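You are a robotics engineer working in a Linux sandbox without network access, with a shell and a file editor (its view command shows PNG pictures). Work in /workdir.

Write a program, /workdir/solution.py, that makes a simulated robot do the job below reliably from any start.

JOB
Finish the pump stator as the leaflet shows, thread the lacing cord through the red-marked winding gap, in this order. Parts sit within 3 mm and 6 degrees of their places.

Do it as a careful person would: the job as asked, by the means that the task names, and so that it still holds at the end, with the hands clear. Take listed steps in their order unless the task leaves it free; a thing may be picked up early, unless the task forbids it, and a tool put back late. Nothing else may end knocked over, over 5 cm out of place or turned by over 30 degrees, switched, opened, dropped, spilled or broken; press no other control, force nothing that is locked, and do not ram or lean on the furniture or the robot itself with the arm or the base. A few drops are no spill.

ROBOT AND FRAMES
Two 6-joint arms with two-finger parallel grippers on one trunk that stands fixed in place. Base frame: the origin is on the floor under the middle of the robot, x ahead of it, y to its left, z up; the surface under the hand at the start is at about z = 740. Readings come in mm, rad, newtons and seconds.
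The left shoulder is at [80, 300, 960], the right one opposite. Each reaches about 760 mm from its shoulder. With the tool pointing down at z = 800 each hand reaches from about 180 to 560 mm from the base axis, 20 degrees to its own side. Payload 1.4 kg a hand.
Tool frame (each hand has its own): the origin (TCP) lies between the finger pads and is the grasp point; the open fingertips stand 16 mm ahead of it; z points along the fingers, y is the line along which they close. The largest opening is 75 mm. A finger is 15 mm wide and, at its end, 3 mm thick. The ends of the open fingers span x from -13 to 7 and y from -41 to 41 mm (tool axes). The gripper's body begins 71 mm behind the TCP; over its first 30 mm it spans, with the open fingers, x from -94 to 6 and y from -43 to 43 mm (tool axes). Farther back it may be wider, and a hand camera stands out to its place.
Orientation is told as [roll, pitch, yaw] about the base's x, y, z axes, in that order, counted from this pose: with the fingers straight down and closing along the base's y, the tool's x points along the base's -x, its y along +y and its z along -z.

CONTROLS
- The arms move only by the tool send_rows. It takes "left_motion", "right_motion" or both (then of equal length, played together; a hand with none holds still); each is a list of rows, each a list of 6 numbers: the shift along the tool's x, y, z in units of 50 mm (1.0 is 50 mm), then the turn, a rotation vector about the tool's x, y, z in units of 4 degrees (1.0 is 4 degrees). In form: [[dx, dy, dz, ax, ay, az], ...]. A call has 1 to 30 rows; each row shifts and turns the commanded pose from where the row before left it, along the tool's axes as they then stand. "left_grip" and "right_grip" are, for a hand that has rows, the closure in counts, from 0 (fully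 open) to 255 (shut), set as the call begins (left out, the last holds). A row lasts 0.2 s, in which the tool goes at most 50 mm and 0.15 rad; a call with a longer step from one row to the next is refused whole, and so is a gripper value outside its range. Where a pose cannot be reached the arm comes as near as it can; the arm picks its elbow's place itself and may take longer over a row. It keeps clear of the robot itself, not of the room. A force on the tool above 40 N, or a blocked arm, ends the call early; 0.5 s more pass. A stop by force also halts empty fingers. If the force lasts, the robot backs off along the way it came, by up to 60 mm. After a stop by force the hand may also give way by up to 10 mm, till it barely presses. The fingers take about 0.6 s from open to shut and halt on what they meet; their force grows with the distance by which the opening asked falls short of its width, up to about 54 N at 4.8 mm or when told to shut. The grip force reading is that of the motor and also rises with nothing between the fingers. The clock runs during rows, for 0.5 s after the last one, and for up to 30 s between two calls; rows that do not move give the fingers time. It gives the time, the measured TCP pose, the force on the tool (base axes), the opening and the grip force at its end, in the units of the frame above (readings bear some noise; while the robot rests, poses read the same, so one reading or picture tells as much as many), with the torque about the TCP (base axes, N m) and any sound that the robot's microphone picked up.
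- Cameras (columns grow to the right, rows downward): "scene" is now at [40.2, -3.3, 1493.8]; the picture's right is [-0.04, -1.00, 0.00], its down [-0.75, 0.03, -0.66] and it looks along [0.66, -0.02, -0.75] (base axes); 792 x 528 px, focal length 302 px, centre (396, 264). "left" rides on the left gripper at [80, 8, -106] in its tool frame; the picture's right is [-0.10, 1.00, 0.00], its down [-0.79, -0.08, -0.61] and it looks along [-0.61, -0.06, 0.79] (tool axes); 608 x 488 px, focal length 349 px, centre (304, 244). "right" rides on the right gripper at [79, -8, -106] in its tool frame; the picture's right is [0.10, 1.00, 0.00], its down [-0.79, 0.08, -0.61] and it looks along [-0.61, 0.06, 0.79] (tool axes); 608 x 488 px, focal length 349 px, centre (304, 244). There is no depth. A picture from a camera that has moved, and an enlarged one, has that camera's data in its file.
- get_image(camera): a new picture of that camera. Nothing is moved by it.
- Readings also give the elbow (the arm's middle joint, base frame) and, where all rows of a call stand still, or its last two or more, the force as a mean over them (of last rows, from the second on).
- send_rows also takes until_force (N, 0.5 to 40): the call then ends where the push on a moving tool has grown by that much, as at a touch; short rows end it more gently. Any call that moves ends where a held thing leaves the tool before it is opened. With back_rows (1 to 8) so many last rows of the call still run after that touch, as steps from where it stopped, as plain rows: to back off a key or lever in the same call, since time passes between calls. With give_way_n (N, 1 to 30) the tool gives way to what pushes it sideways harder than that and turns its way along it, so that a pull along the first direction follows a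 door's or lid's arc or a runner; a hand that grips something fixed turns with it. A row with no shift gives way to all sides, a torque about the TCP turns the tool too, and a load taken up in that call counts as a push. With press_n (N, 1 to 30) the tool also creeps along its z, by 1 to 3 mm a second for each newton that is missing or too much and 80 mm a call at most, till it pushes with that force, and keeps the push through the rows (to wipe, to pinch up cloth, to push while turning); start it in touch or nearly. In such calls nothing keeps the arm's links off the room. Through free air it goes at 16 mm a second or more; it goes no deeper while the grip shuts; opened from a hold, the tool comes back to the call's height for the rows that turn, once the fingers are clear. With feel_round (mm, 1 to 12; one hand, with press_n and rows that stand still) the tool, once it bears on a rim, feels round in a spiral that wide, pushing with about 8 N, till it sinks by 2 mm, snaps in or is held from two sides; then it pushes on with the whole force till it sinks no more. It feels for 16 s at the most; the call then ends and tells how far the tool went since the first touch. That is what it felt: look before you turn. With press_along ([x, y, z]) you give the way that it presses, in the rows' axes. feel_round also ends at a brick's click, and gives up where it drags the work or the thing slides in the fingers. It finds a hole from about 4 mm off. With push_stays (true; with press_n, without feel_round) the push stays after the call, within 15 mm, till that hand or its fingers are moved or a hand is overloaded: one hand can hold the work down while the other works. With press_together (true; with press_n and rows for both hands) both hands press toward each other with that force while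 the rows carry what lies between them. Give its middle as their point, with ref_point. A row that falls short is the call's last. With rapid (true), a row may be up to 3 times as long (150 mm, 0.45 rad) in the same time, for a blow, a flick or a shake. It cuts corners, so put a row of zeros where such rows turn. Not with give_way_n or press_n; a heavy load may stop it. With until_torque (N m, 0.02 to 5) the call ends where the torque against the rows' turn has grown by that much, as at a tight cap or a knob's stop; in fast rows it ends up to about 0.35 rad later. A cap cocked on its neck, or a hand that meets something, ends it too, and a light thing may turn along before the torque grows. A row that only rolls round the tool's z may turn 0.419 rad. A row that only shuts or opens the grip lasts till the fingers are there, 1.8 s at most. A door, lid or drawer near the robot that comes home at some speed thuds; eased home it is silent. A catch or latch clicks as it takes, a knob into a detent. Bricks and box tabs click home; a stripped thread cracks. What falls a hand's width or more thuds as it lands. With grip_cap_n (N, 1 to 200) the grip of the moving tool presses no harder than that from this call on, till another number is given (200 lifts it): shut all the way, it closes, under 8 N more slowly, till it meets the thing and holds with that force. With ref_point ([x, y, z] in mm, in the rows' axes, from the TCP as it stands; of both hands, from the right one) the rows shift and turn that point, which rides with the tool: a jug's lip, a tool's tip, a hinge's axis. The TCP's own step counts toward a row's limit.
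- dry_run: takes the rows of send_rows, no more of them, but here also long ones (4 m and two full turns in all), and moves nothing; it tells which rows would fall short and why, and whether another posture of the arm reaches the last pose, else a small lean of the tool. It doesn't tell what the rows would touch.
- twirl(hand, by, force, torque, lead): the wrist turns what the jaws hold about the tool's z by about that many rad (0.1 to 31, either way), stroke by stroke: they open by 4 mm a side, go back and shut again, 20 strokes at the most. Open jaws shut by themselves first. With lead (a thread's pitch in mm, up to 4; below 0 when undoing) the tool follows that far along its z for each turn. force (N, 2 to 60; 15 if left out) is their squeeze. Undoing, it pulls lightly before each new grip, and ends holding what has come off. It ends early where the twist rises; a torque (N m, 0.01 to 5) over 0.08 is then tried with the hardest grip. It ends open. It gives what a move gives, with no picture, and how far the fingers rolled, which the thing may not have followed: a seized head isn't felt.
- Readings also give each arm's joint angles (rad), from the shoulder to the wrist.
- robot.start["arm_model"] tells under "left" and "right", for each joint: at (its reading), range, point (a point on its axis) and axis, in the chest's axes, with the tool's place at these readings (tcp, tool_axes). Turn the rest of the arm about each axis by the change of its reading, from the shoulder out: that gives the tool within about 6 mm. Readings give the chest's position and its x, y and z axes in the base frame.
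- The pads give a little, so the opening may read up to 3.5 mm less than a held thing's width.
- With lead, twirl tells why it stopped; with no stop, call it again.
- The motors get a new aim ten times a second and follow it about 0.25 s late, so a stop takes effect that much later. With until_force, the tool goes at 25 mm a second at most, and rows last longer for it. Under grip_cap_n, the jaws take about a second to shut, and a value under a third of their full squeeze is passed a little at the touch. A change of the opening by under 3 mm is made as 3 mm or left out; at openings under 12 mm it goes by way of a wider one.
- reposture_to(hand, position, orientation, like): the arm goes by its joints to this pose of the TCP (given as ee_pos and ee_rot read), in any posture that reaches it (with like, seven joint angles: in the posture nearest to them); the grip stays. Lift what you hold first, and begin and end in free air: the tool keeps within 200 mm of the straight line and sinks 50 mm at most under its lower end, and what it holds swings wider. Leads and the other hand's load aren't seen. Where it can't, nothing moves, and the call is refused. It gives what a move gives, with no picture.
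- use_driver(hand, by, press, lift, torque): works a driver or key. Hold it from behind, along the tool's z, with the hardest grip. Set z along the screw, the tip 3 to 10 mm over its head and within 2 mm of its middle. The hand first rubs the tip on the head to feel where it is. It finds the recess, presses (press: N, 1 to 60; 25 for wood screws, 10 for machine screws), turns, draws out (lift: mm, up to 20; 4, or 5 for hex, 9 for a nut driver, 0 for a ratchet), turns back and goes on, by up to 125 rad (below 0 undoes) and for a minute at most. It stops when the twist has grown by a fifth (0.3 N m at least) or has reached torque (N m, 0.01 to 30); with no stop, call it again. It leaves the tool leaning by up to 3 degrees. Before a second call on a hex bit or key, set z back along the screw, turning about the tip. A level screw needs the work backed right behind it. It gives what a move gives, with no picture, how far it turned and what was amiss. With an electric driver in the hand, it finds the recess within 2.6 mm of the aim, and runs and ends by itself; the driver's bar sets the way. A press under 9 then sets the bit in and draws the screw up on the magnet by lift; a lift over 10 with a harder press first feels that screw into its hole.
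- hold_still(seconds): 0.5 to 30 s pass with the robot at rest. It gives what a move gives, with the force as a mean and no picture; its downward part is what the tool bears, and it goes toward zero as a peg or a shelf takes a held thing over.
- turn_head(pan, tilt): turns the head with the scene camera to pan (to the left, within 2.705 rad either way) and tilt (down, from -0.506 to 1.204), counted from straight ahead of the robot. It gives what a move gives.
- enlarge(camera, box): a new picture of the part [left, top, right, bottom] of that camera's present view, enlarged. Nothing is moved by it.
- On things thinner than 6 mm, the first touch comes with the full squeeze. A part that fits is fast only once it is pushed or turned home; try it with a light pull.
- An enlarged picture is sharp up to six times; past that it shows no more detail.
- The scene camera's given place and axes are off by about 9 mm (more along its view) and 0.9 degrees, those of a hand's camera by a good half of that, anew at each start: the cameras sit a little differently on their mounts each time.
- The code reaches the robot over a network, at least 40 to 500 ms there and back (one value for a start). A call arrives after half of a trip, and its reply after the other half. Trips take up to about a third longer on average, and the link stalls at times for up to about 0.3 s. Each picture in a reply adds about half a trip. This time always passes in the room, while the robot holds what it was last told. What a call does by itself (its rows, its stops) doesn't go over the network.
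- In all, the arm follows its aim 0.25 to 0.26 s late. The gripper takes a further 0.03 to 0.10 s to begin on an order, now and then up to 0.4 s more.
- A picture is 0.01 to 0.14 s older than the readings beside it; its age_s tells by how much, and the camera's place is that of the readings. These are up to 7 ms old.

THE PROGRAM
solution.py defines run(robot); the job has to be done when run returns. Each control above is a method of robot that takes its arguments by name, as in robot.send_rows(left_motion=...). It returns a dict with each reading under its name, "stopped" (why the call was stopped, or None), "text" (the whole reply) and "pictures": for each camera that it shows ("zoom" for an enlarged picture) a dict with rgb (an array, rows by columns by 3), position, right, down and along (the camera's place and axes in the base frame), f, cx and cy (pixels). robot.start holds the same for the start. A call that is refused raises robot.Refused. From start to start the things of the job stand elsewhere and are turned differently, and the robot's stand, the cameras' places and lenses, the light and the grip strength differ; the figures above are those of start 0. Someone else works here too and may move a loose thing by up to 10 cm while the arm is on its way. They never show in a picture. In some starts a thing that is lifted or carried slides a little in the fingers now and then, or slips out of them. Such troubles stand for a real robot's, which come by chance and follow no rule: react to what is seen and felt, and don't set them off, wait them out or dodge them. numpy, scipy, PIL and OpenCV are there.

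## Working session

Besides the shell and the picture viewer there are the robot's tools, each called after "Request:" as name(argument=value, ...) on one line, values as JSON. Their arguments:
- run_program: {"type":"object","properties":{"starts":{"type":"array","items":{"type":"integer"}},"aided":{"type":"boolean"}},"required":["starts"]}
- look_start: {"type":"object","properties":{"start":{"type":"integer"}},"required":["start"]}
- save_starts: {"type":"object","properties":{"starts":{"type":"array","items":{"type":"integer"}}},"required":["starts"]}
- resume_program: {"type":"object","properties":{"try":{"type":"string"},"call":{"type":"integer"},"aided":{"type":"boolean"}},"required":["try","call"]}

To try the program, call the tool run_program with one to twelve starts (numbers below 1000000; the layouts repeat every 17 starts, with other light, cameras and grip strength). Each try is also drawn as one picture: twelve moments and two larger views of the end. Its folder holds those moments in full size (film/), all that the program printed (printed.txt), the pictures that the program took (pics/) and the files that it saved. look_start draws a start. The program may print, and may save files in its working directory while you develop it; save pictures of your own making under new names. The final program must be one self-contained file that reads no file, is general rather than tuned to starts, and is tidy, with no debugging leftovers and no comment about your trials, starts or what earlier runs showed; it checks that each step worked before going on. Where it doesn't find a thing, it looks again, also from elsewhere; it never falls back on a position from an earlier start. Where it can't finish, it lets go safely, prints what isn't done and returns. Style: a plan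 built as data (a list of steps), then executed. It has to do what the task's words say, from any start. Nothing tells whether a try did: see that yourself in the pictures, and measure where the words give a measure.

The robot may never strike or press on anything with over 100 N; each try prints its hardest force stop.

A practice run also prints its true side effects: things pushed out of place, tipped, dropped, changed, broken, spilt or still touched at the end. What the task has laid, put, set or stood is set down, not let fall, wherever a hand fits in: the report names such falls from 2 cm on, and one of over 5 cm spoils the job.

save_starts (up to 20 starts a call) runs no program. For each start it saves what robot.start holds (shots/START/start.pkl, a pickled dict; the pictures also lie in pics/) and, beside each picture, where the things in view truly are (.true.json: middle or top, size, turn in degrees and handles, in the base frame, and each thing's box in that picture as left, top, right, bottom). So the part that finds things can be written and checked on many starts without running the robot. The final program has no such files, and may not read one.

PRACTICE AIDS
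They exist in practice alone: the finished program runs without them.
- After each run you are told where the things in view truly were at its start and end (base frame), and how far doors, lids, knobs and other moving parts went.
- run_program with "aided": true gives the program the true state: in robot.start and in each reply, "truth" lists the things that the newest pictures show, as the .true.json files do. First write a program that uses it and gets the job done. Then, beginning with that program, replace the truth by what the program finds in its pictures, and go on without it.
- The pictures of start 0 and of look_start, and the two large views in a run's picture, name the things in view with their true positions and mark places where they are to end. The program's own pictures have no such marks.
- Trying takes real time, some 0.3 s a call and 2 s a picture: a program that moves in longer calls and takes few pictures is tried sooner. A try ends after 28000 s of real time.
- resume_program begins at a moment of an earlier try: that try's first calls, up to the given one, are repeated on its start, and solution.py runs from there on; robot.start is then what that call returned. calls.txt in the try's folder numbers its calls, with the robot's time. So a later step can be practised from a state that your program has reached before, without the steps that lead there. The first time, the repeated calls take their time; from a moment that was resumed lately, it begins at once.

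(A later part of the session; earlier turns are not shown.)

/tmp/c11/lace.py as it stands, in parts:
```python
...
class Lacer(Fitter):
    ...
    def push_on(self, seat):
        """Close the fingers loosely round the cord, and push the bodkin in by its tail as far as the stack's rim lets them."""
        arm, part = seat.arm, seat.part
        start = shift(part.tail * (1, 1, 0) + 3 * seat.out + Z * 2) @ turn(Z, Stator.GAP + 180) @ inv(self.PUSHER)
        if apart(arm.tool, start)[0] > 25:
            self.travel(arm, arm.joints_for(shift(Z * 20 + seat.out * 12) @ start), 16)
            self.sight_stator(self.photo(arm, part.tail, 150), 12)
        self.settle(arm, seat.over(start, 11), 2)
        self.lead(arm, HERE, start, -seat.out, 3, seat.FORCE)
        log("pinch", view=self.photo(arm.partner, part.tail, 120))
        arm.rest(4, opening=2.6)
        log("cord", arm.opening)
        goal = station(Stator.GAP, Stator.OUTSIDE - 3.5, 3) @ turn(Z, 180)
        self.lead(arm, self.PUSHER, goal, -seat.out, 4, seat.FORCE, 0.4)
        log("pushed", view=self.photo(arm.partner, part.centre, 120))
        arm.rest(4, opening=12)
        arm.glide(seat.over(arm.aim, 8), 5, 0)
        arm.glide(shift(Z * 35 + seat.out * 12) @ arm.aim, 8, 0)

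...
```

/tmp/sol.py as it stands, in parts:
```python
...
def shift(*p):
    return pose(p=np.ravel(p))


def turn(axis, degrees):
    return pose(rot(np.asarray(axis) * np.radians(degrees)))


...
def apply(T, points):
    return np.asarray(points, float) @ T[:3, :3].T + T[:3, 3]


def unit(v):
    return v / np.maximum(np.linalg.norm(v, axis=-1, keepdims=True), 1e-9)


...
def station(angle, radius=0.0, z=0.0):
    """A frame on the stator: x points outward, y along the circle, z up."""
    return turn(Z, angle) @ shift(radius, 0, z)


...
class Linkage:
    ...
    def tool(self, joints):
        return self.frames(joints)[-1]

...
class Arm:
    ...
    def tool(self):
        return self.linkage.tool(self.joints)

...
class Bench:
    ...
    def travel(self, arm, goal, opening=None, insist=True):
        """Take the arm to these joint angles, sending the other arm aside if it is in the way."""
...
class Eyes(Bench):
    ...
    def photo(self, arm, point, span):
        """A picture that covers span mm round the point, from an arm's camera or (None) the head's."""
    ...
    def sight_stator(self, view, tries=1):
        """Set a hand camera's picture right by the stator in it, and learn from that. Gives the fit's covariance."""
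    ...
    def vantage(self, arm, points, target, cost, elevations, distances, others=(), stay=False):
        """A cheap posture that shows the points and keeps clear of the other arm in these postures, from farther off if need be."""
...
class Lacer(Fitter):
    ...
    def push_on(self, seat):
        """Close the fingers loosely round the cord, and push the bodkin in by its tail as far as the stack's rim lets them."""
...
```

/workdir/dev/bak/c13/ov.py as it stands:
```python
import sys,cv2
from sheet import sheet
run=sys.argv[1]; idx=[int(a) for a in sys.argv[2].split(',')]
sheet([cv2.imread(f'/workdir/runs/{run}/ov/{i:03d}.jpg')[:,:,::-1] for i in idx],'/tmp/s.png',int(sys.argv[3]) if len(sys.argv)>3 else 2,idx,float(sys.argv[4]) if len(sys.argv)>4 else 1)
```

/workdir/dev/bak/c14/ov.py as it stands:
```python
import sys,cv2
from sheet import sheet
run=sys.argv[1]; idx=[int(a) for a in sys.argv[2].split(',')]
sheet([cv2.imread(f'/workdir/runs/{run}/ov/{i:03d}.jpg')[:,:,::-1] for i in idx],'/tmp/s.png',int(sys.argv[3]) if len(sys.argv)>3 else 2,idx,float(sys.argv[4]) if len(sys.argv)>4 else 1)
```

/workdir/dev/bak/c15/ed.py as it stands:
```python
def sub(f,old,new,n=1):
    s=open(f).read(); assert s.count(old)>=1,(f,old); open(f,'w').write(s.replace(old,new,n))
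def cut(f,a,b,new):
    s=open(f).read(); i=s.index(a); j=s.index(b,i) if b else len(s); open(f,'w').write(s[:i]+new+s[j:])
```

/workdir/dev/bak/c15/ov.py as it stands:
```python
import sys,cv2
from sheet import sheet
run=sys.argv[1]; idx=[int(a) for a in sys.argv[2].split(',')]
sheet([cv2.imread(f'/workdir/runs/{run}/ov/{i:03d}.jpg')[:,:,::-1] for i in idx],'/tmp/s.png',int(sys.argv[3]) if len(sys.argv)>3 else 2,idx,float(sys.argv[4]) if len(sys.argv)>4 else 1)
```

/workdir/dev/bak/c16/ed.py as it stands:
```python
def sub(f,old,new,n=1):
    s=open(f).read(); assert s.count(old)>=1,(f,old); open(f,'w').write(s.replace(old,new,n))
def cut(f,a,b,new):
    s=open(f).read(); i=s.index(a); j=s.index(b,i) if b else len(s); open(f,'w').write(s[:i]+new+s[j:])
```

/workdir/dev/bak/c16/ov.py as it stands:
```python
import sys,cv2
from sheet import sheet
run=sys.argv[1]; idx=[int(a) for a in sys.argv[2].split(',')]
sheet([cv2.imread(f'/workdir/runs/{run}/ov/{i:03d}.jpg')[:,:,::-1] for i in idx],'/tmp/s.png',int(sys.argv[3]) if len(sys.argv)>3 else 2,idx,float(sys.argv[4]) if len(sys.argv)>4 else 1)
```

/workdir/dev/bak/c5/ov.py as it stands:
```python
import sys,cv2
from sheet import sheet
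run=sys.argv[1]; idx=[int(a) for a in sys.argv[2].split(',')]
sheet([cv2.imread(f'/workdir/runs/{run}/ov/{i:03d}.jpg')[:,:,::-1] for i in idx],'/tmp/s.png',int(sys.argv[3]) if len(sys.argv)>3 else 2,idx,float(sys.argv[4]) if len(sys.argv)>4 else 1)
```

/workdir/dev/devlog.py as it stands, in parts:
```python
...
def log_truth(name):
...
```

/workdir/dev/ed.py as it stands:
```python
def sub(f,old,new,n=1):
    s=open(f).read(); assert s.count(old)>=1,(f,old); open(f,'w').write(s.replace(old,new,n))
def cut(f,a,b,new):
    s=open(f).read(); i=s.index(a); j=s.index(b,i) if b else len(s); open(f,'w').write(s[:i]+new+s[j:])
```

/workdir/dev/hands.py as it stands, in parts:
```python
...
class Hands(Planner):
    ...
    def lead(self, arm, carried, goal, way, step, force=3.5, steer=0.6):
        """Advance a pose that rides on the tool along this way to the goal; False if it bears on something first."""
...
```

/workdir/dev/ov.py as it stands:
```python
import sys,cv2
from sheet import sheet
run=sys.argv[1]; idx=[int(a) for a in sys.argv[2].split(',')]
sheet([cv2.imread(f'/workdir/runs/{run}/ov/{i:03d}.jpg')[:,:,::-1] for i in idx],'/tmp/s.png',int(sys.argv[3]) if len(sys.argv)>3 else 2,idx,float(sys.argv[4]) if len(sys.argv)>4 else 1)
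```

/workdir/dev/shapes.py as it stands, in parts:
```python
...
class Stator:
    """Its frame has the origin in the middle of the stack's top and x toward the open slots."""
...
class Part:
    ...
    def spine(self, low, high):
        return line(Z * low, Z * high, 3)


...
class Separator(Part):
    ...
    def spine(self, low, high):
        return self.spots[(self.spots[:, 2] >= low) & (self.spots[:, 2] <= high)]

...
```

View /tmp/s.png

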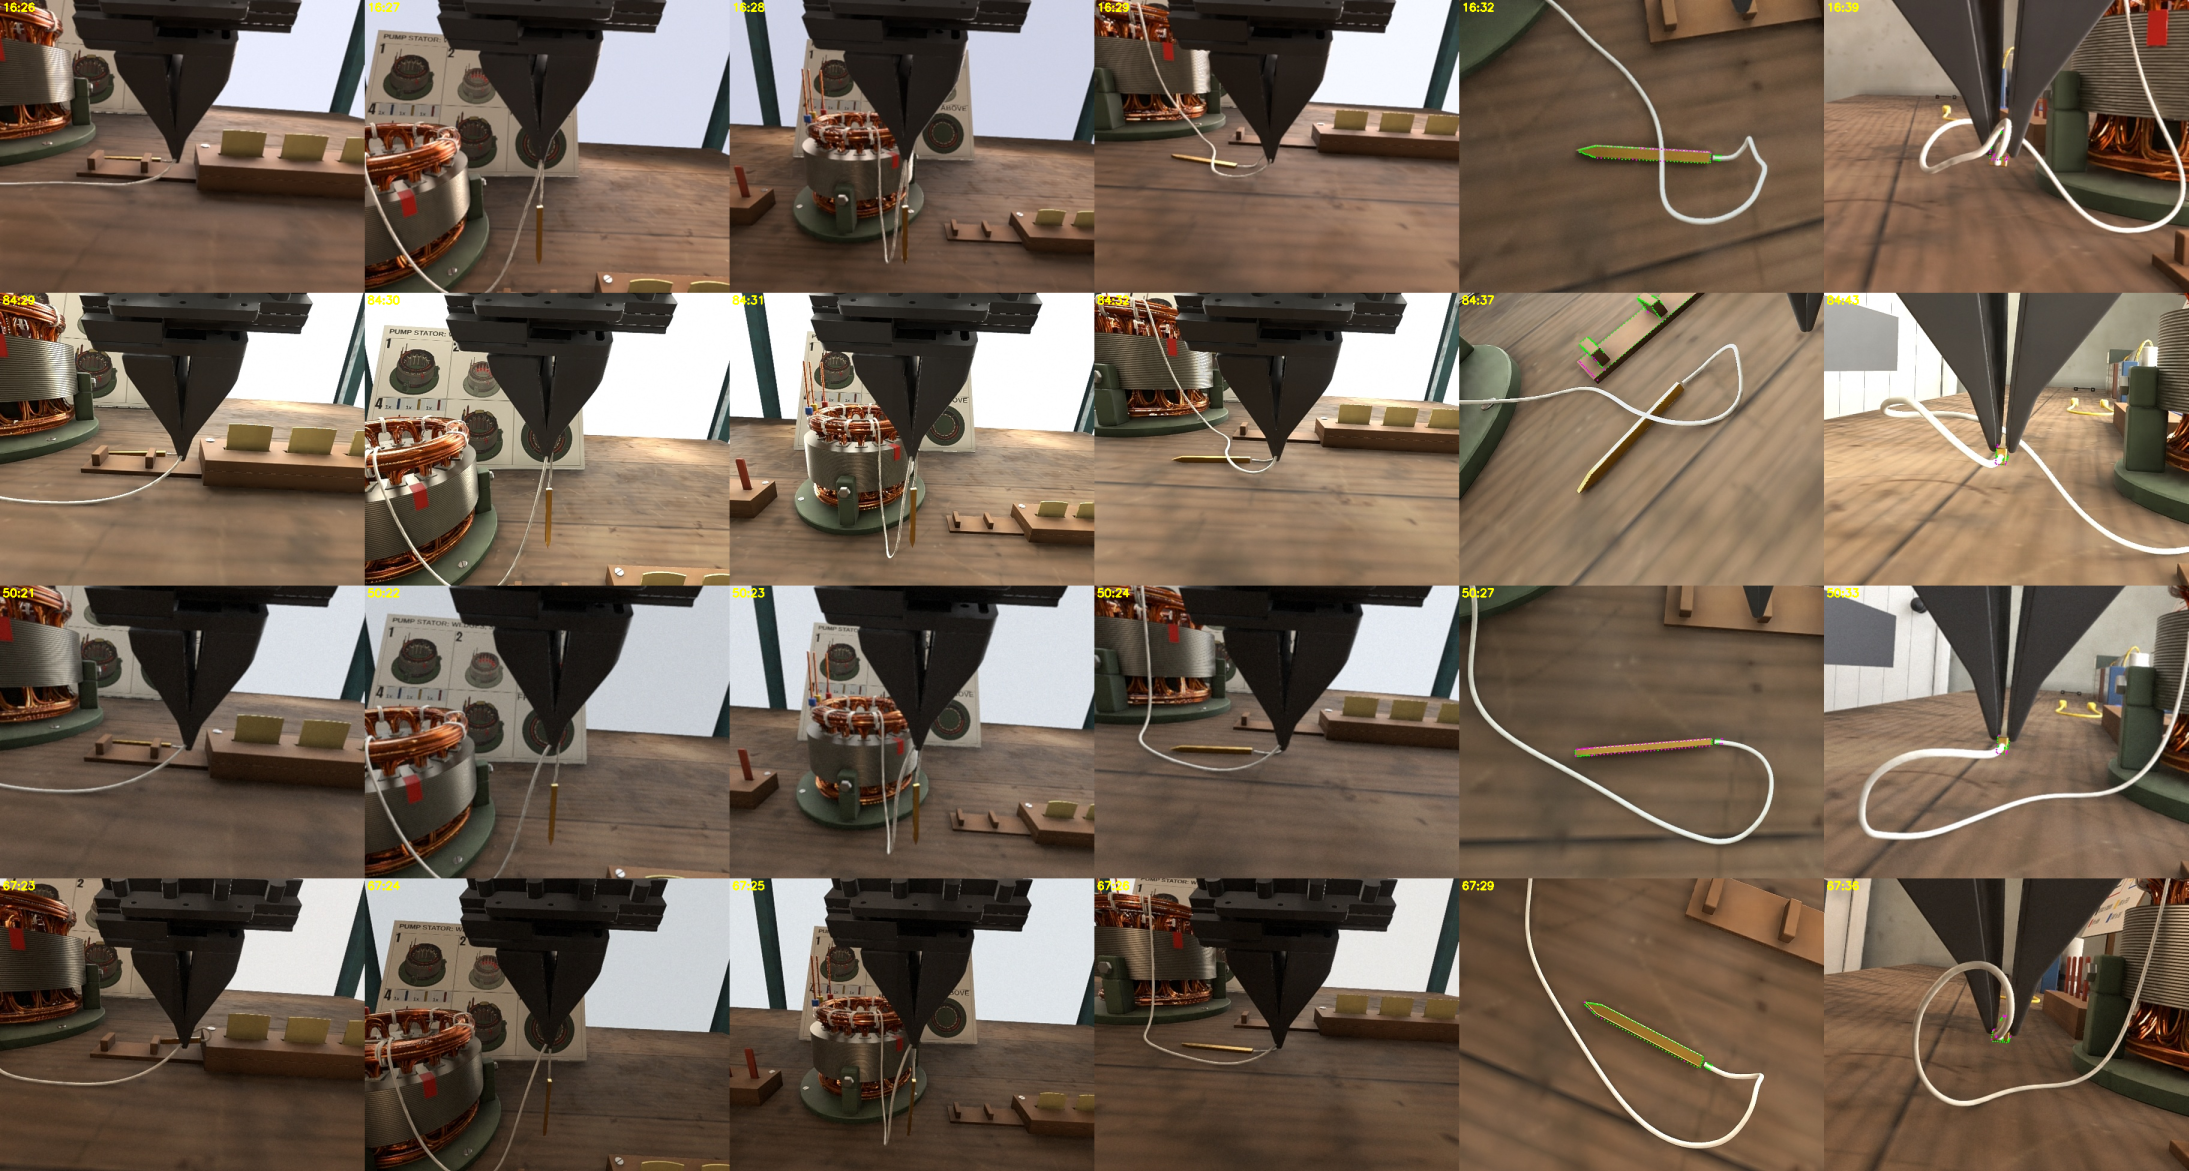

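```bash
cd /workdir/dev; cat drive.py; grep -n "class Gripper" -A42 body.py | cut -c1-170; grep -n "class Stator" -A22 shapes.py | cut -c1-170; grep -n "def tool_axes" -A6 *.py | head -12; grep -n "def gap" -B2 -A10 body.py
```

```text
"""development driver: runs job.plan with logging, checkpoints, step choice and resuming (see drive.json)"""
import devlog,traceback,os,json,builtins,resource
builtins.traceback=traceback
from job import *
def run(robot):
    start=os.getcwd().split('start')[-1].split('_')[0]
    conf=json.load(open('/workdir/dev/drive.json')); conf={**conf.get('all',{}),**conf.get(start,{})}
    robot=devlog.Spy(robot); devlog.STATE['limit']=conf.get('limit',7000); devlog.STATE['held']=conf.get('held'); devlog.STATE['light']=conf.get('light')
    try:
        if 'resume' in conf:
            job=devlog.restore(robot,*conf['resume'],Job)
        else:
            job=Job(robot); job.steps=plan(job); job.index=0
        if 'before' in conf: exec(conf['before'])
        while job.index<len(job.steps):
            step=job.steps[job.index]
            if job.index not in conf.get('skip',[]) and job.index<conf.get('stop',99):
                log('=====',job.index,step.name,'cpu',round(__import__('time').process_time()),'MB',resource.getrusage(resource.RUSAGE_SELF).ru_maxrss//1024)
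                checkpoint(job,f'step {job.index}')
                if str(job.index) in conf.get('at',{}): exec(conf['at'][str(job.index)],{**globals(),'job':job,'step':step})
                trouble=job.attempt(step)
                if trouble:
                    log('GAVE UP',step.name,trouble); print('gave up',step.name,trouble)
                    job.give_up(trouble)
                    if job.index<5 or job.index>16 or conf.get('halt'): break
            job.index+=1
        if 'after' in conf: exec(conf['after'])
        log('end',view=job.photo(None,np.array([-40,0,-20.]),260)); log_truth('ALL')
    except Exception:
        log(traceback.format_exc()); print('exception')
59:class Gripper:
60-    """The hand's shape in its tool frame."""
61-
62-    FRONT, TIP, ROOT = 7.0, 16.0, -71.0
63-    BACK = ((-71, -47, -35, -19, -1, 16), (-88, -88, -64, -42, -24, -4.2))
64-    THICK = ((-71, -45, -40, -10.2, 16), (22, 22, 20.4, 7.9, 3.3))
65-    BODY = ((-44, 0, -79), (50, 43, 8))
66-    SHUT_TIP = level_ring((5.6, 3.3), 16) + X * 1.4
67-    MOTOR = ((-43.5, 0, -110), (-43.5, 0, -175), 31)
68-
69-    def __init__(self, side):
70-        self.side = side
71-        self.camera = np.array([90, 8 * side, -120.0])
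72-        self.stick = (self.camera * (0, 1, 1) - X * 15, self.camera, 6)
73-        self.stored = {}
74-
75-    def balls(self, opening):
76-        """Rows of centre and radius that cover its surface."""
77-        opening = round(opening)
78-        if opening not in self.stored:
79-            skin = []
80-            for z in np.r_[np.arange(self.TIP, -14, -2.0), np.arange(-14, self.ROOT, -3.0)]:
81-                back, thick = np.interp(z, *self.BACK), np.interp(z, *self.THICK)
82-                rim = [line((self.FRONT, 0, z), (self.FRONT, thick, z), 3),
83-                       line((self.FRONT, thick, z), (back, thick, z), 3 if z > -14 else 9),
84-                       line((back, thick, z), (back, 0, z), 4)]
85-                skin += [(np.vstack(rim) + Y * opening / 2) * (1, side, 1) for side in (-1, 1)]
86-            middle, half = np.array(self.BODY)
87-            corners = [middle + half * (x, y, 1) for x, y in ((1, 1), (1, -1), (-1, -1), (-1, 1), (1, 1))]
88-            skin += [line(a, b, 4) - Z * drop for a, b in zip(corners, corners[1:]) for drop in (0, 8, 16)]
89-            skin = np.vstack(skin)
90-            rods = [(line(a, b, radius / 2), radius) for a, b, radius in (self.MOTOR, self.stick)]
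91-            rods.append((self.camera[None], 16))
92-            self.stored[opening] = np.vstack([np.c_[skin, np.zeros(len(skin))]]
93-                                             + [np.c_[spots, np.full(len(spots), r)] for spots, r in rods])
94-        return self.stored[opening]
95-
96-    def distance(self, points, opening):
97-        x, y, z = points.T
98-        beside = np.abs(y) - opening / 2
99-        finger = np.max([x - self.FRONT, (np.interp(z, *self.BACK) - x) * 0.65, -beside,
100-                         (beside - np.interp(z, *self.THICK)) * 0.92, z - self.TIP, self.ROOT - z], 0)
101-        return np.min([finger, box_distance(points, *self.BODY), rod_distance(points, *self.MOTOR),
8:class Stator:
9-    """Its frame has the origin in the middle of the stack's top and x toward the open slots."""
10-
11-    PITCH = 22.5
12-    BORE, TOOTH, OUTSIDE = 40.9, 6.23, 75.0
13-    RING = (50.0, 70.0, 16.0, 31.0)
14-    SLOT, WEDGE_TOP, WEDGE_REST = 44.4, 11.0, 9.0
15-    GROOVE, GROOVE_FLOOR, GROOVE_PLAY = 60.0, 18.5, 1.25
16-    LEAD, COLLAR_TOP, LEAD_TOP, COLLAR, WIRE = 66.0, 39.0, 93.0, 4.25, 1.4
17-    LEADS = {"blue": 112.5, "yellow": 90.0, "red": 67.5}
18-    OPEN_SLOTS = (-56.25, -33.75, -11.25, 11.25, 33.75, 56.25)
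19-    POCKETS = (22.5, -22.5, -67.5)
20-    TIES = (45, 0, -45, -90, 135, 157.5, 180, -157.5)
21-    GAP, KNOT = -135.0, (-63.0, -33.0, 24.0)
22-    MARK = (4.55, 16.5, 62.0)
23-    POSTS = (180, 60, -60)
24-    TIE = (1.8, 49.0, 71.0, 32.0)
25-
26-    def __init__(self):
27-        self.spots = np.vstack([line(station(angle, self.LEAD, 36)[:3, 3], station(angle, self.LEAD, 92)[:3, 3], 3)
28-                                for angle in self.LEADS.values()])
29-        self.wedged = {a for a in np.arange(-168.75, 180, self.PITCH) if a not in self.OPEN_SLOTS}
30-
geom.py:72:def tool_axes(heading, tilt):
geom.py-73-    """The tool leaning from straight down by tilt toward heading (degrees), closing level."""
geom.py-74-    return turn(Z, heading) @ turn(Y, -tilt) @ pose(POINTING_DOWN)
geom.py-75-
geom.py-76-
geom.py-77-def headed(way):
geom.py-78-    """A frame with x along this way and y level."""
51-        return np.minimum(reach, 2 * np.degrees(np.minimum(np.delete(below, 2, -1).min(-1), above.min(-1))))
52-
53:    def gap(self, balls):
54-        """From these balls to the arm's foot or the stand that it is on."""
55-        points = apply(inv(self.root), balls[:, :3])
56-        return (np.minimum(rod_distance(points, *self.FOOT), box_distance(points, *self.STAND)) - balls[:, 3]).min()
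57-
58-
59-class Gripper:
60-    """The hand's shape in its tool frame."""
61-
62-    FRONT, TIP, ROOT = 7.0, 16.0, -71.0
63-    BACK = ((-71, -47, -35, -19, -1, 16), (-88, -88, -64, -42, -24, -4.2))
```

```bash
cd /workdir/dev; cat devlog.py | cut -c1-200; grep -n "def photo" -A22 eyes.py; grep -n "def vantage" -A40 eyes.py
```

```text
"""development logging: log() prints to log.txt and keeps overlays"""
import builtins,time,os,pickle,cv2,numpy as np
import vision
np.set_printoptions(precision=2,suppress=True,linewidth=200)
T0=time.time(); N=[0]; STATE={'calls':0}
def fmt(a):
    if isinstance(a,(float,np.floating)): return f'{a:.2f}'
    if isinstance(a,np.ndarray) and a.shape==(6,) and STATE.get('deg',True): return str(np.r_[a[:3],np.degrees(a[3:])])
    return str(a).replace('np.float64','').replace('np.float32','').replace('array','')
def overlay(view,items):
    im=view.rgb.copy()
    for shape,T in items:
        e=vision.seen_edges(shape,T,view)
        if len(e)==0: continue
        e=vision.moved(T,e); px,n,_=vision.image_edges(view,e); off,st=vision.seek_edges(view,e,2.5)
        for p,o,s in zip(px,off,st):
            cv2.circle(im,(int(round(p[0])),int(round(p[1]))),1,(0,255,0) if s>0.2 and abs(o)<1.2 else (255,0,255),-1)
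    return im[::-1,::-1] if view.size[0]<700 else im
def log(*a,view=None,items=()):
    tag=''
    if view is not None and not STATE.get('offline'):
        os.makedirs('ov',exist_ok=True); N[0]+=1; tag=f'[ov{N[0]}]'
        cv2.imwrite(f'ov/{N[0]:03d}.jpg',overlay(view,items)[:,:,::-1])
        if not STATE.get('light'): pickle.dump(dict(png=cv2.imencode('.png',view.rgb)[1],f=view.f,centre=view.centre,T=view.T,items=[(type(s).__name__,T) for s,T in items]),open(f'ov/{N[0]:03d}.pkl','
    line=f"{time.time()-T0:5.0f} c{STATE.get('calls',0)} t{STATE.get('time',0):.0f} "+' '.join(fmt(x) for x in a)+' '+tag
    if STATE.get('offline'): print(line)
    else:
        with open('log.txt','a') as f: f.write(line+'\n')
builtins.log=log
class Spy:
    """counts calls, keeps the truth"""
    def __init__(s,robot):
        s.r=robot; s.start=robot.start; s.Refused=robot.Refused; s.truth=robot.start.get('truth')
        log('wall clock',time.time())
    def __getattr__(s,name):
        def call(**k):
            if time.time()-T0>STATE.get('limit',1e9) or os.path.exists('STOP') or os.path.exists('/workdir/dev/STOP'): raise RuntimeError('time limit')
            r=getattr(s.r,name)(**k); STATE['calls']=STATE.get('calls',0)+1
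            if 'time' in r: STATE['time']=r['time']
            if r.get('truth'): s.truth=STATE['truth']=r['truth']
            if r.get('stopped'): log('STOPPED',r['stopped'])
            snd=[l for l in r.get('text','').split('\n') if 'sound' in l or 'heard' in l or 'short' in l]
            if snd: log('TEXT',snd)
            return r
        return call
import copy
def checkpoint(b,tag=''):
    """save the program's state beside the number of calls made"""
    if STATE.get('offline'): return
    holders=[b]+b.arms; robot=b.robot
    for h in holders: h.robot=None
    try:
        os.makedirs('cp',exist_ok=True); pickle.dump(b,open(f"cp/{STATE['calls']}.pkl",'wb'))
    finally:
        for h in holders: h.robot=robot
    log('CHECKPOINT',STATE['calls'],tag)
builtins.checkpoint=checkpoint
def restore(robot,run,call,cls=None):
    b=pickle.load(open(f'/workdir/runs/{run}/cp/{call}.pkl','rb')); STATE['calls']=call
    if cls: b.__class__=cls
    for h in [b]+b.arms: h.robot=robot
    for a in b.arms:
        if not hasattr(a,'untrimmed'): a.untrimmed=None
        if not hasattr(a,'expected'): a.expected=a.in_hand
    if isinstance(b.racks,list):
        import shapes; r=b.racks; b.racks={shapes.Sleeve:r[:3],shapes.Separator:r[3:6]+r[12:],shapes.Wedge:r[6:12]}
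    for p in b.parts: p.__dict__={**type(p)(p.T).__dict__,**p.__dict__}
    for st in getattr(b,'steps',[]):
        for a in st.arguments:
            if type(a).__name__=='Gap': a.__dict__.update(type(a)().__dict__)
    return b
def load(run,k):
    d=pickle.load(open(f'/workdir/runs/{run}/ov/{k:03d}.pkl','rb'))
    rgb=cv2.imdecode(d['png'],1); T=d['T']
    v=vision.View(dict(rgb=rgb,f=d['f'],cx=d['centre'][0]+.5,cy=d['centre'][1]+.5,right=T[:3,0],down=T[:3,1],along=T[:3,2],position=T[:3,3]))
    v.items=d['items']; return v

LAY=[(600,50),(550,50),(550,0),(600,0),(550,100),(500,150),(550,-50),(600,-50)]
SOF={0:0,1:1,4:1,5:1,9:1,13:1,15:1,2:2,3:3,8:3,14:3,6:4,12:4,7:5,16:5,10:6,11:7}
def log_truth(name):
    if STATE.get('offline'): return
    S=np.r_[LAY[SOF[int(os.getcwd().split('start')[-1].split('_')[0])%17]],840]-5
    out=[]
    for t in STATE.get('truth',[]) if isinstance(STATE.get('truth',[]),list) else STATE['truth']['things']:
        kind=t['name'].split()[-1]
        if kind in('wedge','separator','sleeve','bodkin') and (name=='ALL' or kind==name.split()[-1]):
            c=np.array(t['centre'])-S; r=np.hypot(*c[:2])
            if r<100: out.append(f"{t['name'][:1]}{kind[:2]} a{np.degrees(np.arctan2(c[1],c[0])):.1f} r{r:.1f} z{c[2]:.0f} t{t['tilt']} y{t['yaw']:.0f}")
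            elif kind=='bodkin' or t['tilt']>8: out.append(f"{t['name']} {c} t{t['tilt']} y{t['yaw']:.0f}")
    log('TRUTH',' | '.join(out))
builtins.log_truth=log_truth

def log_held(b,arm,view,may):
    """keep what fit_held needs, for tests"""
    if STATE.get('offline') or not STATE.get('held'): return
    holders=[b]+b.arms; robot=b.robot; kept={k:getattr(b,k) for k in ('stances','meetings','finger_gaps')}
    for h in holders: h.robot=None
    for k in kept: setattr(b,k,{})
    try:
        os.makedirs('held',exist_ok=True)
        pickle.dump(dict(job=b,arm=arm,may=may,png=cv2.imencode('.png',view.rgb)[1],f=view.f,centre=view.centre,T=view.T,ov=N[0]+1,caller=__import__('sys')._getframe(2).f_code.co_name),open(f"held/{ST
    finally:
        for h in holders: h.robot=robot
        for k in kept: setattr(b,k,kept[k])
builtins.log_held=log_held
9:    def photo(self, arm, point, span):
10-        """A picture that covers span mm round the point, from an arm's camera or (None) the head's."""
11-        T, (f, size) = (arm.camera, arm.lens) if arm else (self.head, self.head_lens)
12-        local = apply(inv(T), point)
13-        half = size / 2 / np.clip(size[1] * local[2] / (span * f), 1, 6)
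14-        middle = np.clip(size / 2 + f * local[:2] / max(local[2], 1), half, size - half)
15-        box = [float(value) for value in (*(middle - half), *(middle + half))]
16-        view = View(self.robot.enlarge(camera=arm.name if arm else "scene", box=box)["pictures"]["zoom"], T)
17-        view.arm = arm
18-        return view
19-
20-    def screen(self, view, target):
21-        """Tell the view what may stand in front of the target."""
22-        view.screens = [self.solid_for(view.arm, view.T, target)]
23-        return view
24-
25-    def solid_for(self, watcher, camera, target, other=None):
26-        """What may hide the target from an arm's camera, with the other arm as it stands or in the posture given."""
27-        def solid(points):
28-            inside = np.zeros(len(points), bool)
29-            if target is not self.stator:
30-                near = (np.abs(points) < 96).all(1)
31-                inside[near] = self.stator.solid(points[near]) | (self.stator.lead_distance(points[near]) < 0.7)
67:    def vantages(self, arm, point, elevations, distances, count=8000):
68-        """Camera poses and their joint angles, drawn at random, that show the point clear of the arm's own fingers."""
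69-        def draw(*spans):
70-            return self.chance.uniform(*np.transpose(spans), (count, len(spans)))
71-
72-        looks = Rotation.from_euler("ZYZ", draw((-180, 180), np.add(elevations, 90), (-180, 180)), degrees=True)
73-        cameras = np.tile(HERE, (count, 1, 1))
74-        cameras[:, :3, :3] = (looks * Rotation.from_euler("XY", draw((-22, -17), (-22, 22)), degrees=True)).as_matrix()
75-        cameras[:, :3, 3] = point - looks.apply(Z) * draw(distances)
76-        cameras = cameras[arm.spare(cameras @ inv(arm.mount)) > 12]
77-        return cameras, arm.joints_for(cameras @ inv(arm.mount))
78-
79-    def shown(self, arm, camera, points, target, other=None):
80-        """The share of the points that this arm's camera would see from there."""
81-        local = apply(inv(camera), points)
82-        framed = (np.abs(local[:, :2]) < local[:, 2:] * arm.lens[1] / arm.lens[0] / 2.2).all(1)
83-        return (framed & ~hidden(points, camera[:3, 3], self.solid_for(arm, camera, target, other))).mean()
84-
85-    @staticmethod
86-    def nearness(arm):
87-        return lambda sights, postures: np.abs(postures - arm.joints).max(1)
88-
89:    def vantage(self, arm, points, target, cost, elevations, distances, others=(), stay=False):
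90-        """A cheap posture that shows the points and keeps clear of the other arm in these postures, from farther off if need be."""
91-        cameras, postures = self.vantages(arm, points.mean(0), elevations, distances)
92-        if stay and np.linalg.norm(points.mean(0) - arm.camera[:3, 3]) < distances[1] + 30:
93-            cameras, postures = np.r_[[arm.camera], cameras], np.r_[[arm.told + arm.offsets], postures]
94-        options = []
95-        for k in np.argsort(cost(unit(points.mean(0) - cameras[:, :3, 3]), postures))[:1500]:
96-            if all(self.elbow_room(arm, postures[k], other) > 35 for other in others) and self.clearance(arm, postures[k], 25) > 18:
97-                options.append((self.shown(arm, cameras[k], points, target, *others[:1]) - len(options) / 200, k))
98-                if options[-1][0] > 0.85 or len(options) > 40:
99-                    break
100-        if not options and distances[1] < 350:
101-            return self.vantage(arm, points, target, cost, elevations, (distances[1], distances[1] + 150), others, stay)
102-        if not options:
103-            log("no vantage", arm.name)
104-            raise Unreachable(f"the {arm.name} camera has no place to look from")
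105-        log("vantage", arm.name, max(options)[0], len(options), cameras[max(options)[1]][:3, 3] - points.mean(0))
106-        return postures[max(options)[1]]
107-
108-    def find_mount(self, arm):
109-        """Find where the camera sits on its hand from the open fingers in its picture."""
110-        R = arm.mount[:3, :3]
111-        doubt = np.diag(spread(1, 0.5) ** 2)
112-        doubt[:3, :3] = R @ np.diag([5.0, 5.0, 9.0]) ** 2 @ R.T
113-        view = self.photo(arm, apply(arm.tool, (0, 0, -5)), 125)
114-        view.T = arm.mount
115-        fit = locate(Fingers(arm.opening), [view], HERE, doubt, 24, 5)
116-        log("mount", arm.name, fit.share, twist_to(HERE, fit.T), view=view, items=[(Fingers(arm.opening), fit.T)])
117-        if fit.share > 0.75:
118-            self.calibration.set_mount(arm, inv(fit.T) @ arm.mount, fit.covariance)
119-        return fit.share > 0.75
120-
121-    def find_stator(self):
122-        """Find the copper ring in the head's picture, then the whole stator in an enlarged one."""
123-        picture = self.robot.get_image(camera="scene")["pictures"]["scene"]
124-        view = View(picture)
125-        self.head, self.head_lens = view.told, (view.f, view.size)
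126-        grid = np.stack(np.meshgrid(np.arange(300, 800, 4.0), np.arange(-450, 450, 4.0), 740 - BENCH + 25), -1)[:, :, 0]
127-        radius = 4 * np.hypot(*np.meshgrid(np.arange(-25, 26), np.arange(-25, 26)))
128-        ring, beside = np.abs(radius - 60) < 9, (radius < 35) | (np.abs(radius - 89) < 9)
129-        copper = sample(view.shades, view.project(grid)[0]) @ np.float32(COPPER)
```

```bash
cd /workdir/dev; cat > exp_push.py <<'E'
def side_watch(job,seat):
    arm=seat.arm; w=arm.partner
    pts=apply(seat.part.T,seat.part.spine(44,58))
    cost=lambda sights,post: 10*np.abs(sights@seat.out+0.15)+3*np.abs(sights[:,2])
    job.travel(w,job.vantage(w,pts,seat.part,cost,(0,25),(170,260),[arm.joints]),insist=False)
    job.sight_stator(job.photo(w,Z*25,200),12)
    follow=arm.follow
    def spy(*a,**k):
        r=follow(*a,**k)
        p=seat.out*82+Z*2
        log('side',apply(arm.tool@job.PUSHER,np.zeros(3))@np.array([seat.out,seat.aside,Z]).T,arm.opening,view=job.photo(w,p,55))
        log('own',view=job.photo(arm,p,45))
        return r
    arm.follow=spy
    job.push_on(seat)
    del arm.follow
    log_truth('bodkin')
side_watch(job,step.arguments[0])
raise SystemExit
E
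sed -i 's/^raise SystemExit/raise RuntimeError("done")/' exp_push.py
echo '{"all":{"limit":9000,"light":1,"at":{"19":"exec(open(\"/workdir/dev/exp_push.py\").read())"}},"67":{"resume":["054_start67",121]}}' > drive.json
```

```text
(no output)
```

Request:
resume_program(try="054_start67", call=121, aided=true)

```text
start 67: the program ran to its end; ended at 392 s after 49 calls; force stops 0; side effects: none; picture: runs/055_start67/film.png
truly, at the start (base frame, mm): slot wedge middle [446.0, 465.0, 779.0], turned -90.0 degrees; slot wedge middle [446.0, 429.0, 779.0], turned -90.0 degrees; slot wedge middle [446.0, 393.0, 779.0], turned -90.0 degrees; slot wedge middle [446.0, 357.0, 779.0], turned -90.0 degrees; slot wedge middle [446.0, 321.0, 779.0], turned -90.0 degrees; slot wedge middle [446.0, 285.0, 779.0], turned -90.0 degrees; phase separator middle [425.0, -100.0, 766.0], turned -90.0 degrees; phase separator middle [425.0, -148.0, 766.0], turned -90.0 degrees; phase separator middle [425.0, -196.0, 766.0], turned -90.0 degrees; red lead sleeve middle [425.0, -282.0, 782.0], turned -90.0 degrees; yellow lead sleeve middle [425.0, -319.0, 782.0], turned -90.0 degrees; blue lead sleeve middle [425.0, -245.0, 782.0], turned -90.0 degrees; lacing cord middle [406.0, 47.0, 772.0]; red-marked winding gap top [454.0, 104.0, 843.0], turned -45.0 degrees; lacing bodkin middle [443.0, -6.0, 742.0], turned -90.0 degrees; blue patch lead middle [500.0, 649.0, 743.0]
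truly, at the end (base frame, mm): slot wedge middle [446.0, 465.0, 779.0], turned -90.0 degrees; slot wedge middle [446.0, 429.0, 779.0], turned -90.0 degrees; slot wedge middle [446.0, 393.0, 779.0], turned -90.0 degrees; slot wedge middle [446.0, 357.0, 779.0], turned -90.0 degrees; slot wedge middle [446.0, 321.0, 779.0], turned -90.0 degrees; slot wedge middle [446.0, 285.0, 779.0], turned -90.0 degrees; lacing cord middle [408.0, 83.0, 788.0]; red-marked winding gap top [454.0, 104.0, 843.0], turned -45.0 degrees; lacing bodkin middle [451.0, 106.0, 842.0], turned -125.0 degrees; pump stator leaflet middle [758.0, 133.0, 873.0], turned -85.0 degrees; yellow patch lead middle [400.0, 649.0, 743.0]
exception
```

```bash
cd /workdir; grep -E "side|TRUTH|Error" runs/055_start67/log.txt | cut -c1-150; cd dev; ./py ov.py 055_start67 $(grep -E " side " ../runs/055_start67/log.txt | sed 's/.*\[ov//;s/\]//' | tail -9 | tr '\n' ',')$(grep -E " own " ../runs/055_start67/log.txt | sed 's/.*\[ov//;s/\]//' | tail -9 | tr '\n' ',' | sed 's/,$//') 5 0.7
```

```text
  260 c125 t356 side [103.36  -1.2   -1.55] 10.40 [ov2]
  263 c128 t358 side [102.99  -0.57  -0.22] 10.40 [ov4]
  266 c131 t360 side [101.64  -0.4    0.91] 10.40 [ov6]
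  269 c134 t362 side [97.15 -0.73  5.89] 10.40 [ov8]
  271 c137 t364 side [93.38 -0.16  5.97] 10.40 [ov10]
  273 c140 t366 side [93.39 -0.43  1.68] 10.40 [ov12]
  275 c143 t369 side [89.83 -1.14  3.76] 10.40 [ov14]
  286 c147 t376 side [89.7  -1.4   3.75] 2.90 [ov17]
  290 c150 t378 side [85.7  -0.79  2.32] 2.90 [ov19]
  293 c153 t380 side [81.56 -0.77  3.15] 2.90 [ov21]
  296 c156 t382 side [80.98 -0.61  3.29] 2.90 [ov23]
  298 c159 t384 side [80.83 -0.01  2.98] 2.90 [ov25]
  302 c163 t387 side [76.97 -0.9   6.77] 11.90 [ov28]
  304 c166 t389 side [80.35 -0.86  2.85] 11.90 [ov30]
  307 c169 t391 side [92.45 -0.19 35.42] 11.90 [ov32]
  307 c170 t391 TRUTH lbo a-138.4 r58.8 z7 t162 y-125 
RuntimeError: done
```

View /tmp/s.png

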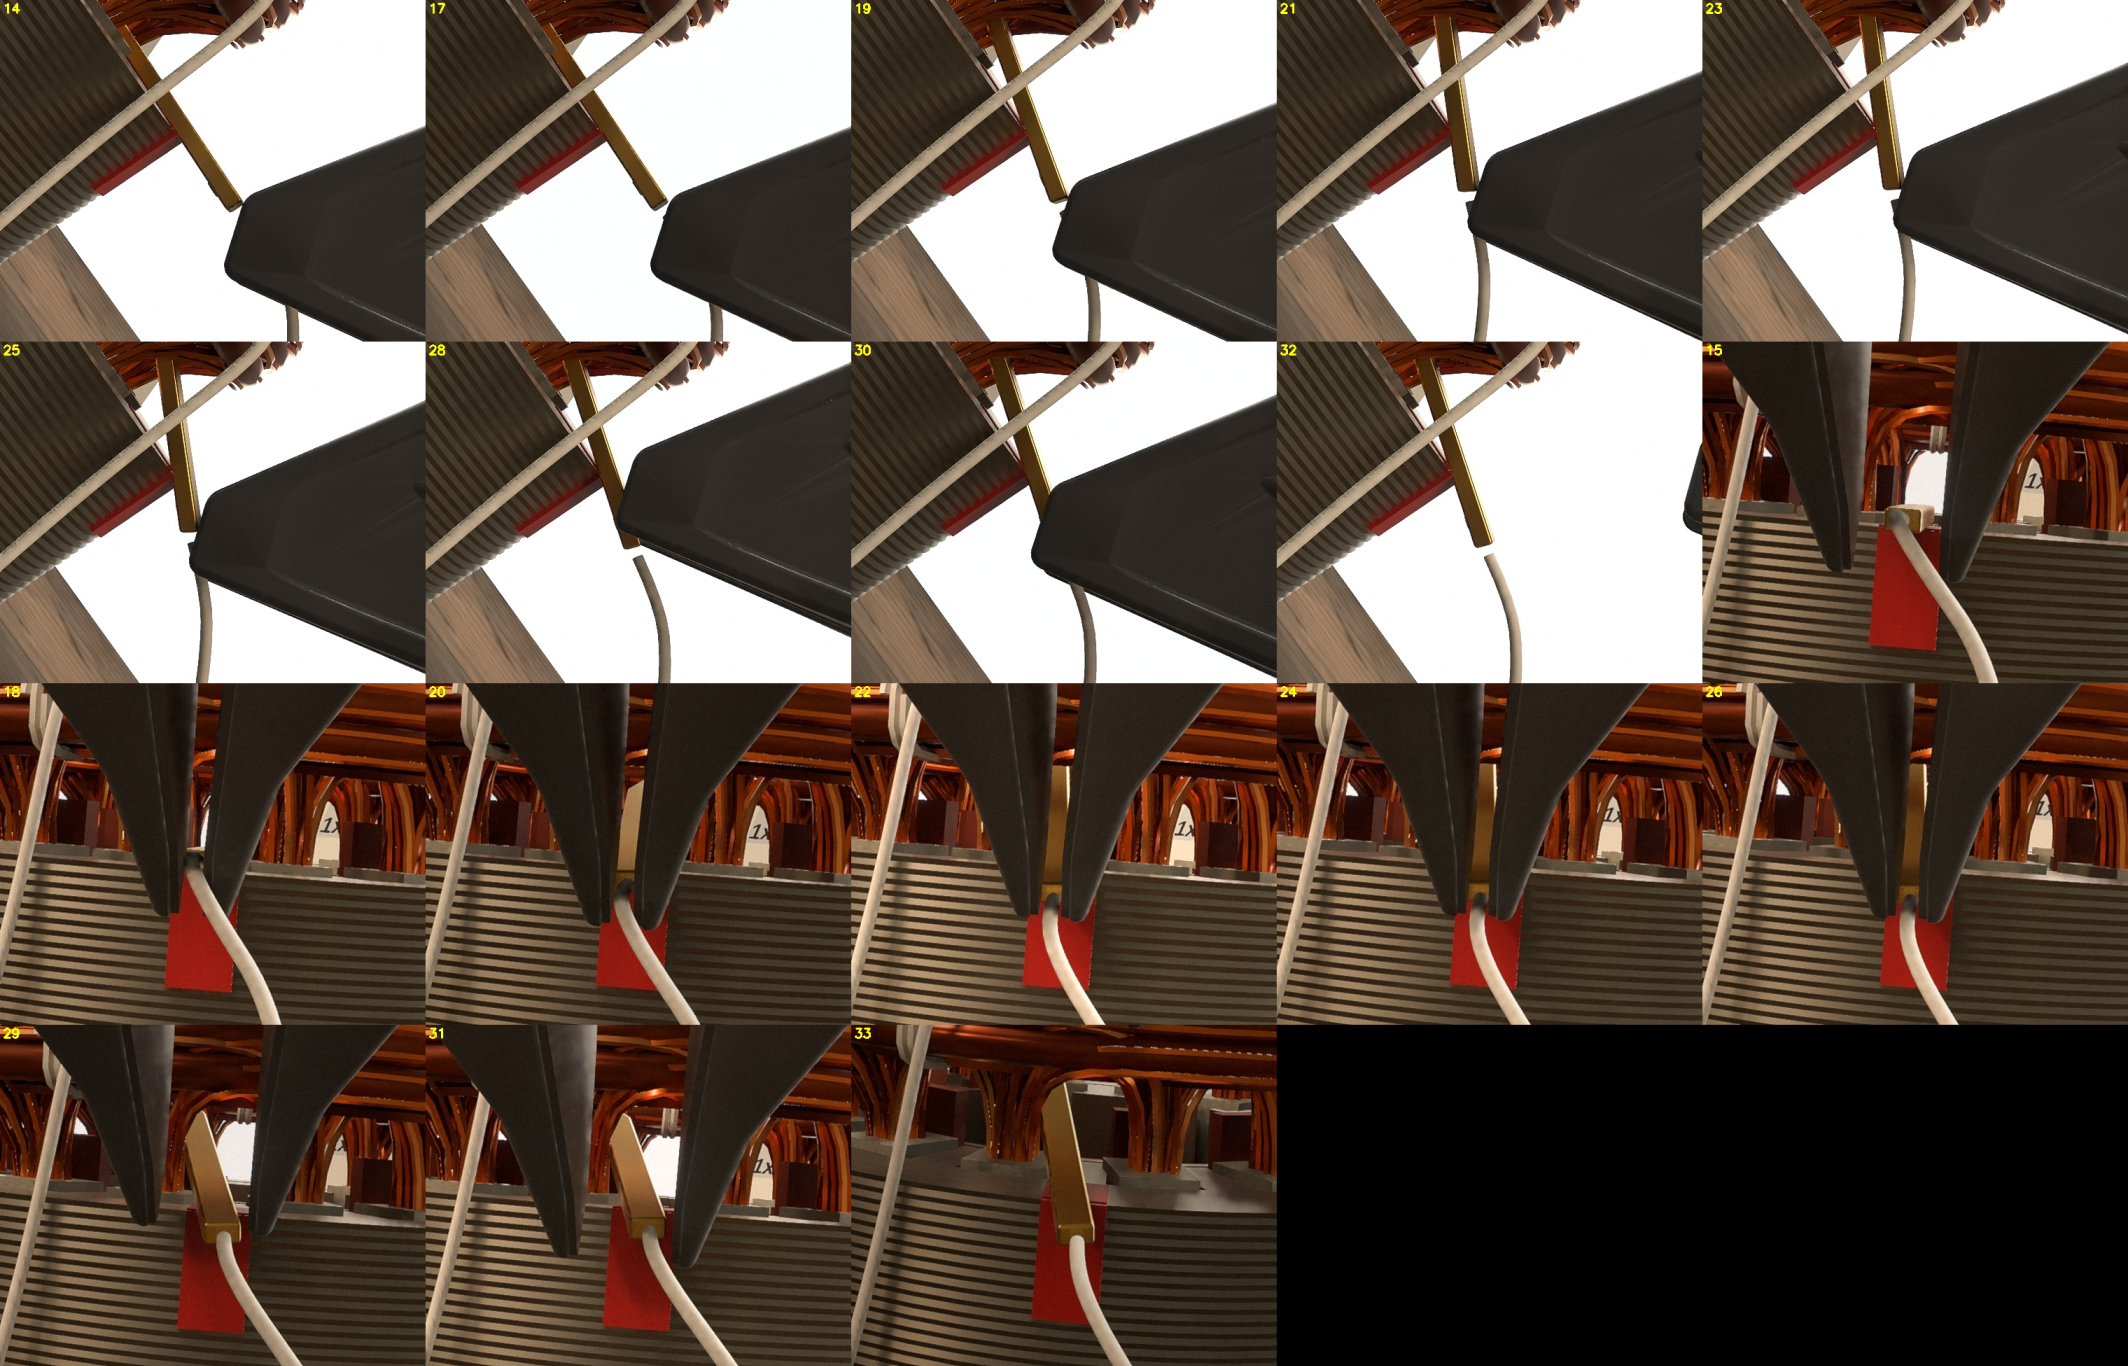

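```bash
cd /workdir/dev; ./py - <<'E'
from ed import *
sub('lace.py','''        start = shift(part.tail * (1, 1, 0) + 3 * seat.out + Z * 2) @ turn(Z, Stator.GAP + 180) @ inv(self.PUSHER)
''','''        # The push begins low, with the fingers' upright edge, as their sloping end would lever the tail down over the rim.
        behind, goal = part.tail + 3 * seat.out - Z * 4, station(Stator.GAP, Stator.OUTSIDE - 3.5, 3.5) @ turn(Z, 180)
        start = shift(behind - goal[:3, 3]) @ goal @ inv(self.PUSHER)
''')
sub('lace.py','''        goal = station(Stator.GAP, Stator.OUTSIDE - 3.5, 3) @ turn(Z, 180)
        self.lead(arm, self.PUSHER, goal, -seat.out, 4, seat.FORCE, 0.4)''','''        self.lead(arm, self.PUSHER, goal, unit(goal[:3, 3] - behind), 4, seat.FORCE, 0.4)''')
E
```

```text
(no output)
```

Request:
resume_program(try="054_start67", call=121, aided=true)

```text
start 67: the program ran to its end; ended at 389 s after 52 calls; force stops 0; side effects: none; picture: runs/056_start67/film.png
truly, at the start (base frame, mm): slot wedge middle [446.0, 465.0, 779.0], turned -90.0 degrees; slot wedge middle [446.0, 429.0, 779.0], turned -90.0 degrees; slot wedge middle [446.0, 393.0, 779.0], turned -90.0 degrees; slot wedge middle [446.0, 357.0, 779.0], turned -90.0 degrees; slot wedge middle [446.0, 321.0, 779.0], turned -90.0 degrees; slot wedge middle [446.0, 285.0, 779.0], turned -90.0 degrees; phase separator middle [425.0, -100.0, 766.0], turned -90.0 degrees; phase separator middle [425.0, -148.0, 766.0], turned -90.0 degrees; phase separator middle [425.0, -196.0, 766.0], turned -90.0 degrees; red lead sleeve middle [425.0, -282.0, 782.0], turned -90.0 degrees; yellow lead sleeve middle [425.0, -319.0, 782.0], turned -90.0 degrees; blue lead sleeve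 middle [425.0, -245.0, 782.0], turned -90.0 degrees; lacing cord middle [406.0, 47.0, 772.0]; red-marked winding gap top [454.0, 104.0, 843.0], turned -45.0 degrees; lacing bodkin middle [443.0, -6.0, 742.0], turned -90.0 degrees; blue patch lead middle [500.0, 649.0, 743.0]
truly, at the end (base frame, mm): slot wedge middle [446.0, 465.0, 779.0], turned -90.0 degrees; slot wedge middle [446.0, 429.0, 779.0], turned -90.0 degrees; slot wedge middle [446.0, 393.0, 779.0], turned -90.0 degrees; slot wedge middle [446.0, 357.0, 779.0], turned -90.0 degrees; slot wedge middle [446.0, 321.0, 779.0], turned -90.0 degrees; slot wedge middle [446.0, 285.0, 779.0], turned -90.0 degrees; lacing cord middle [410.0, 88.0, 791.0]; red-marked winding gap top [454.0, 104.0, 843.0], turned -45.0 degrees; lacing bodkin middle [464.0, 114.0, 836.0], turned -135.0 degrees; pump stator leaflet middle [758.0, 133.0, 873.0], turned -85.0 degrees; yellow patch lead middle [400.0, 649.0, 743.0]
exception
```

```bash
cd /workdir; R=056_start67; grep -E "side|TRUTH|Error" runs/$R/log.txt | cut -c1-150; cd dev; ./py ov.py $R $(grep -E " side " ../runs/$R/log.txt | sed 's/.*\[ov//;s/\]//' | tail -12 | tr '\n' ',' | sed 's/,$//') 6 0.55
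```

```text
   10 c125 t356 side [102.39  -0.46  -4.95] 10.40 [ov2]
   13 c128 t358 side [103.31  -0.68  -3.28] 10.40 [ov4]
   16 c131 t360 side [101.31  -0.45  -1.45] 10.40 [ov6]
   19 c134 t362 side [96.68 -0.49  3.11] 10.40 [ov8]
   22 c137 t364 side [96.05 -0.73 -2.73] 10.40 [ov10]
   26 c140 t366 side [92.56 -0.16 -1.02] 10.40 [ov12]
   30 c144 t369 side [92.56 -0.45 -0.87] 2.90 [ov15]
   33 c147 t371 side [88.51 -1.2   0.99] 2.90 [ov17]
   37 c150 t373 side [84.66 -0.41  0.09] 2.90 [ov19]
   42 c153 t375 side [80.1  -0.99  1.1 ] 2.90 [ov21]
   46 c156 t377 side [76.67 -0.21  3.73] 2.90 [ov23]
   50 c159 t380 side [73.1  -0.02  4.53] 2.90 [ov25]
   54 c162 t382 side [72.32  0.03  4.59] 2.90 [ov27]
   59 c166 t384 side [72.89 -0.38  4.33] 11.90 [ov30]
   61 c169 t386 side [82.14 -0.15 -4.42] 11.90 [ov32]
   65 c172 t388 side [90.4  -0.28 34.71] 11.90 [ov34]
   65 c173 t388 TRUTH lbo a-135.0 r43.8 z1 t180 y-135 
RuntimeError: done
```

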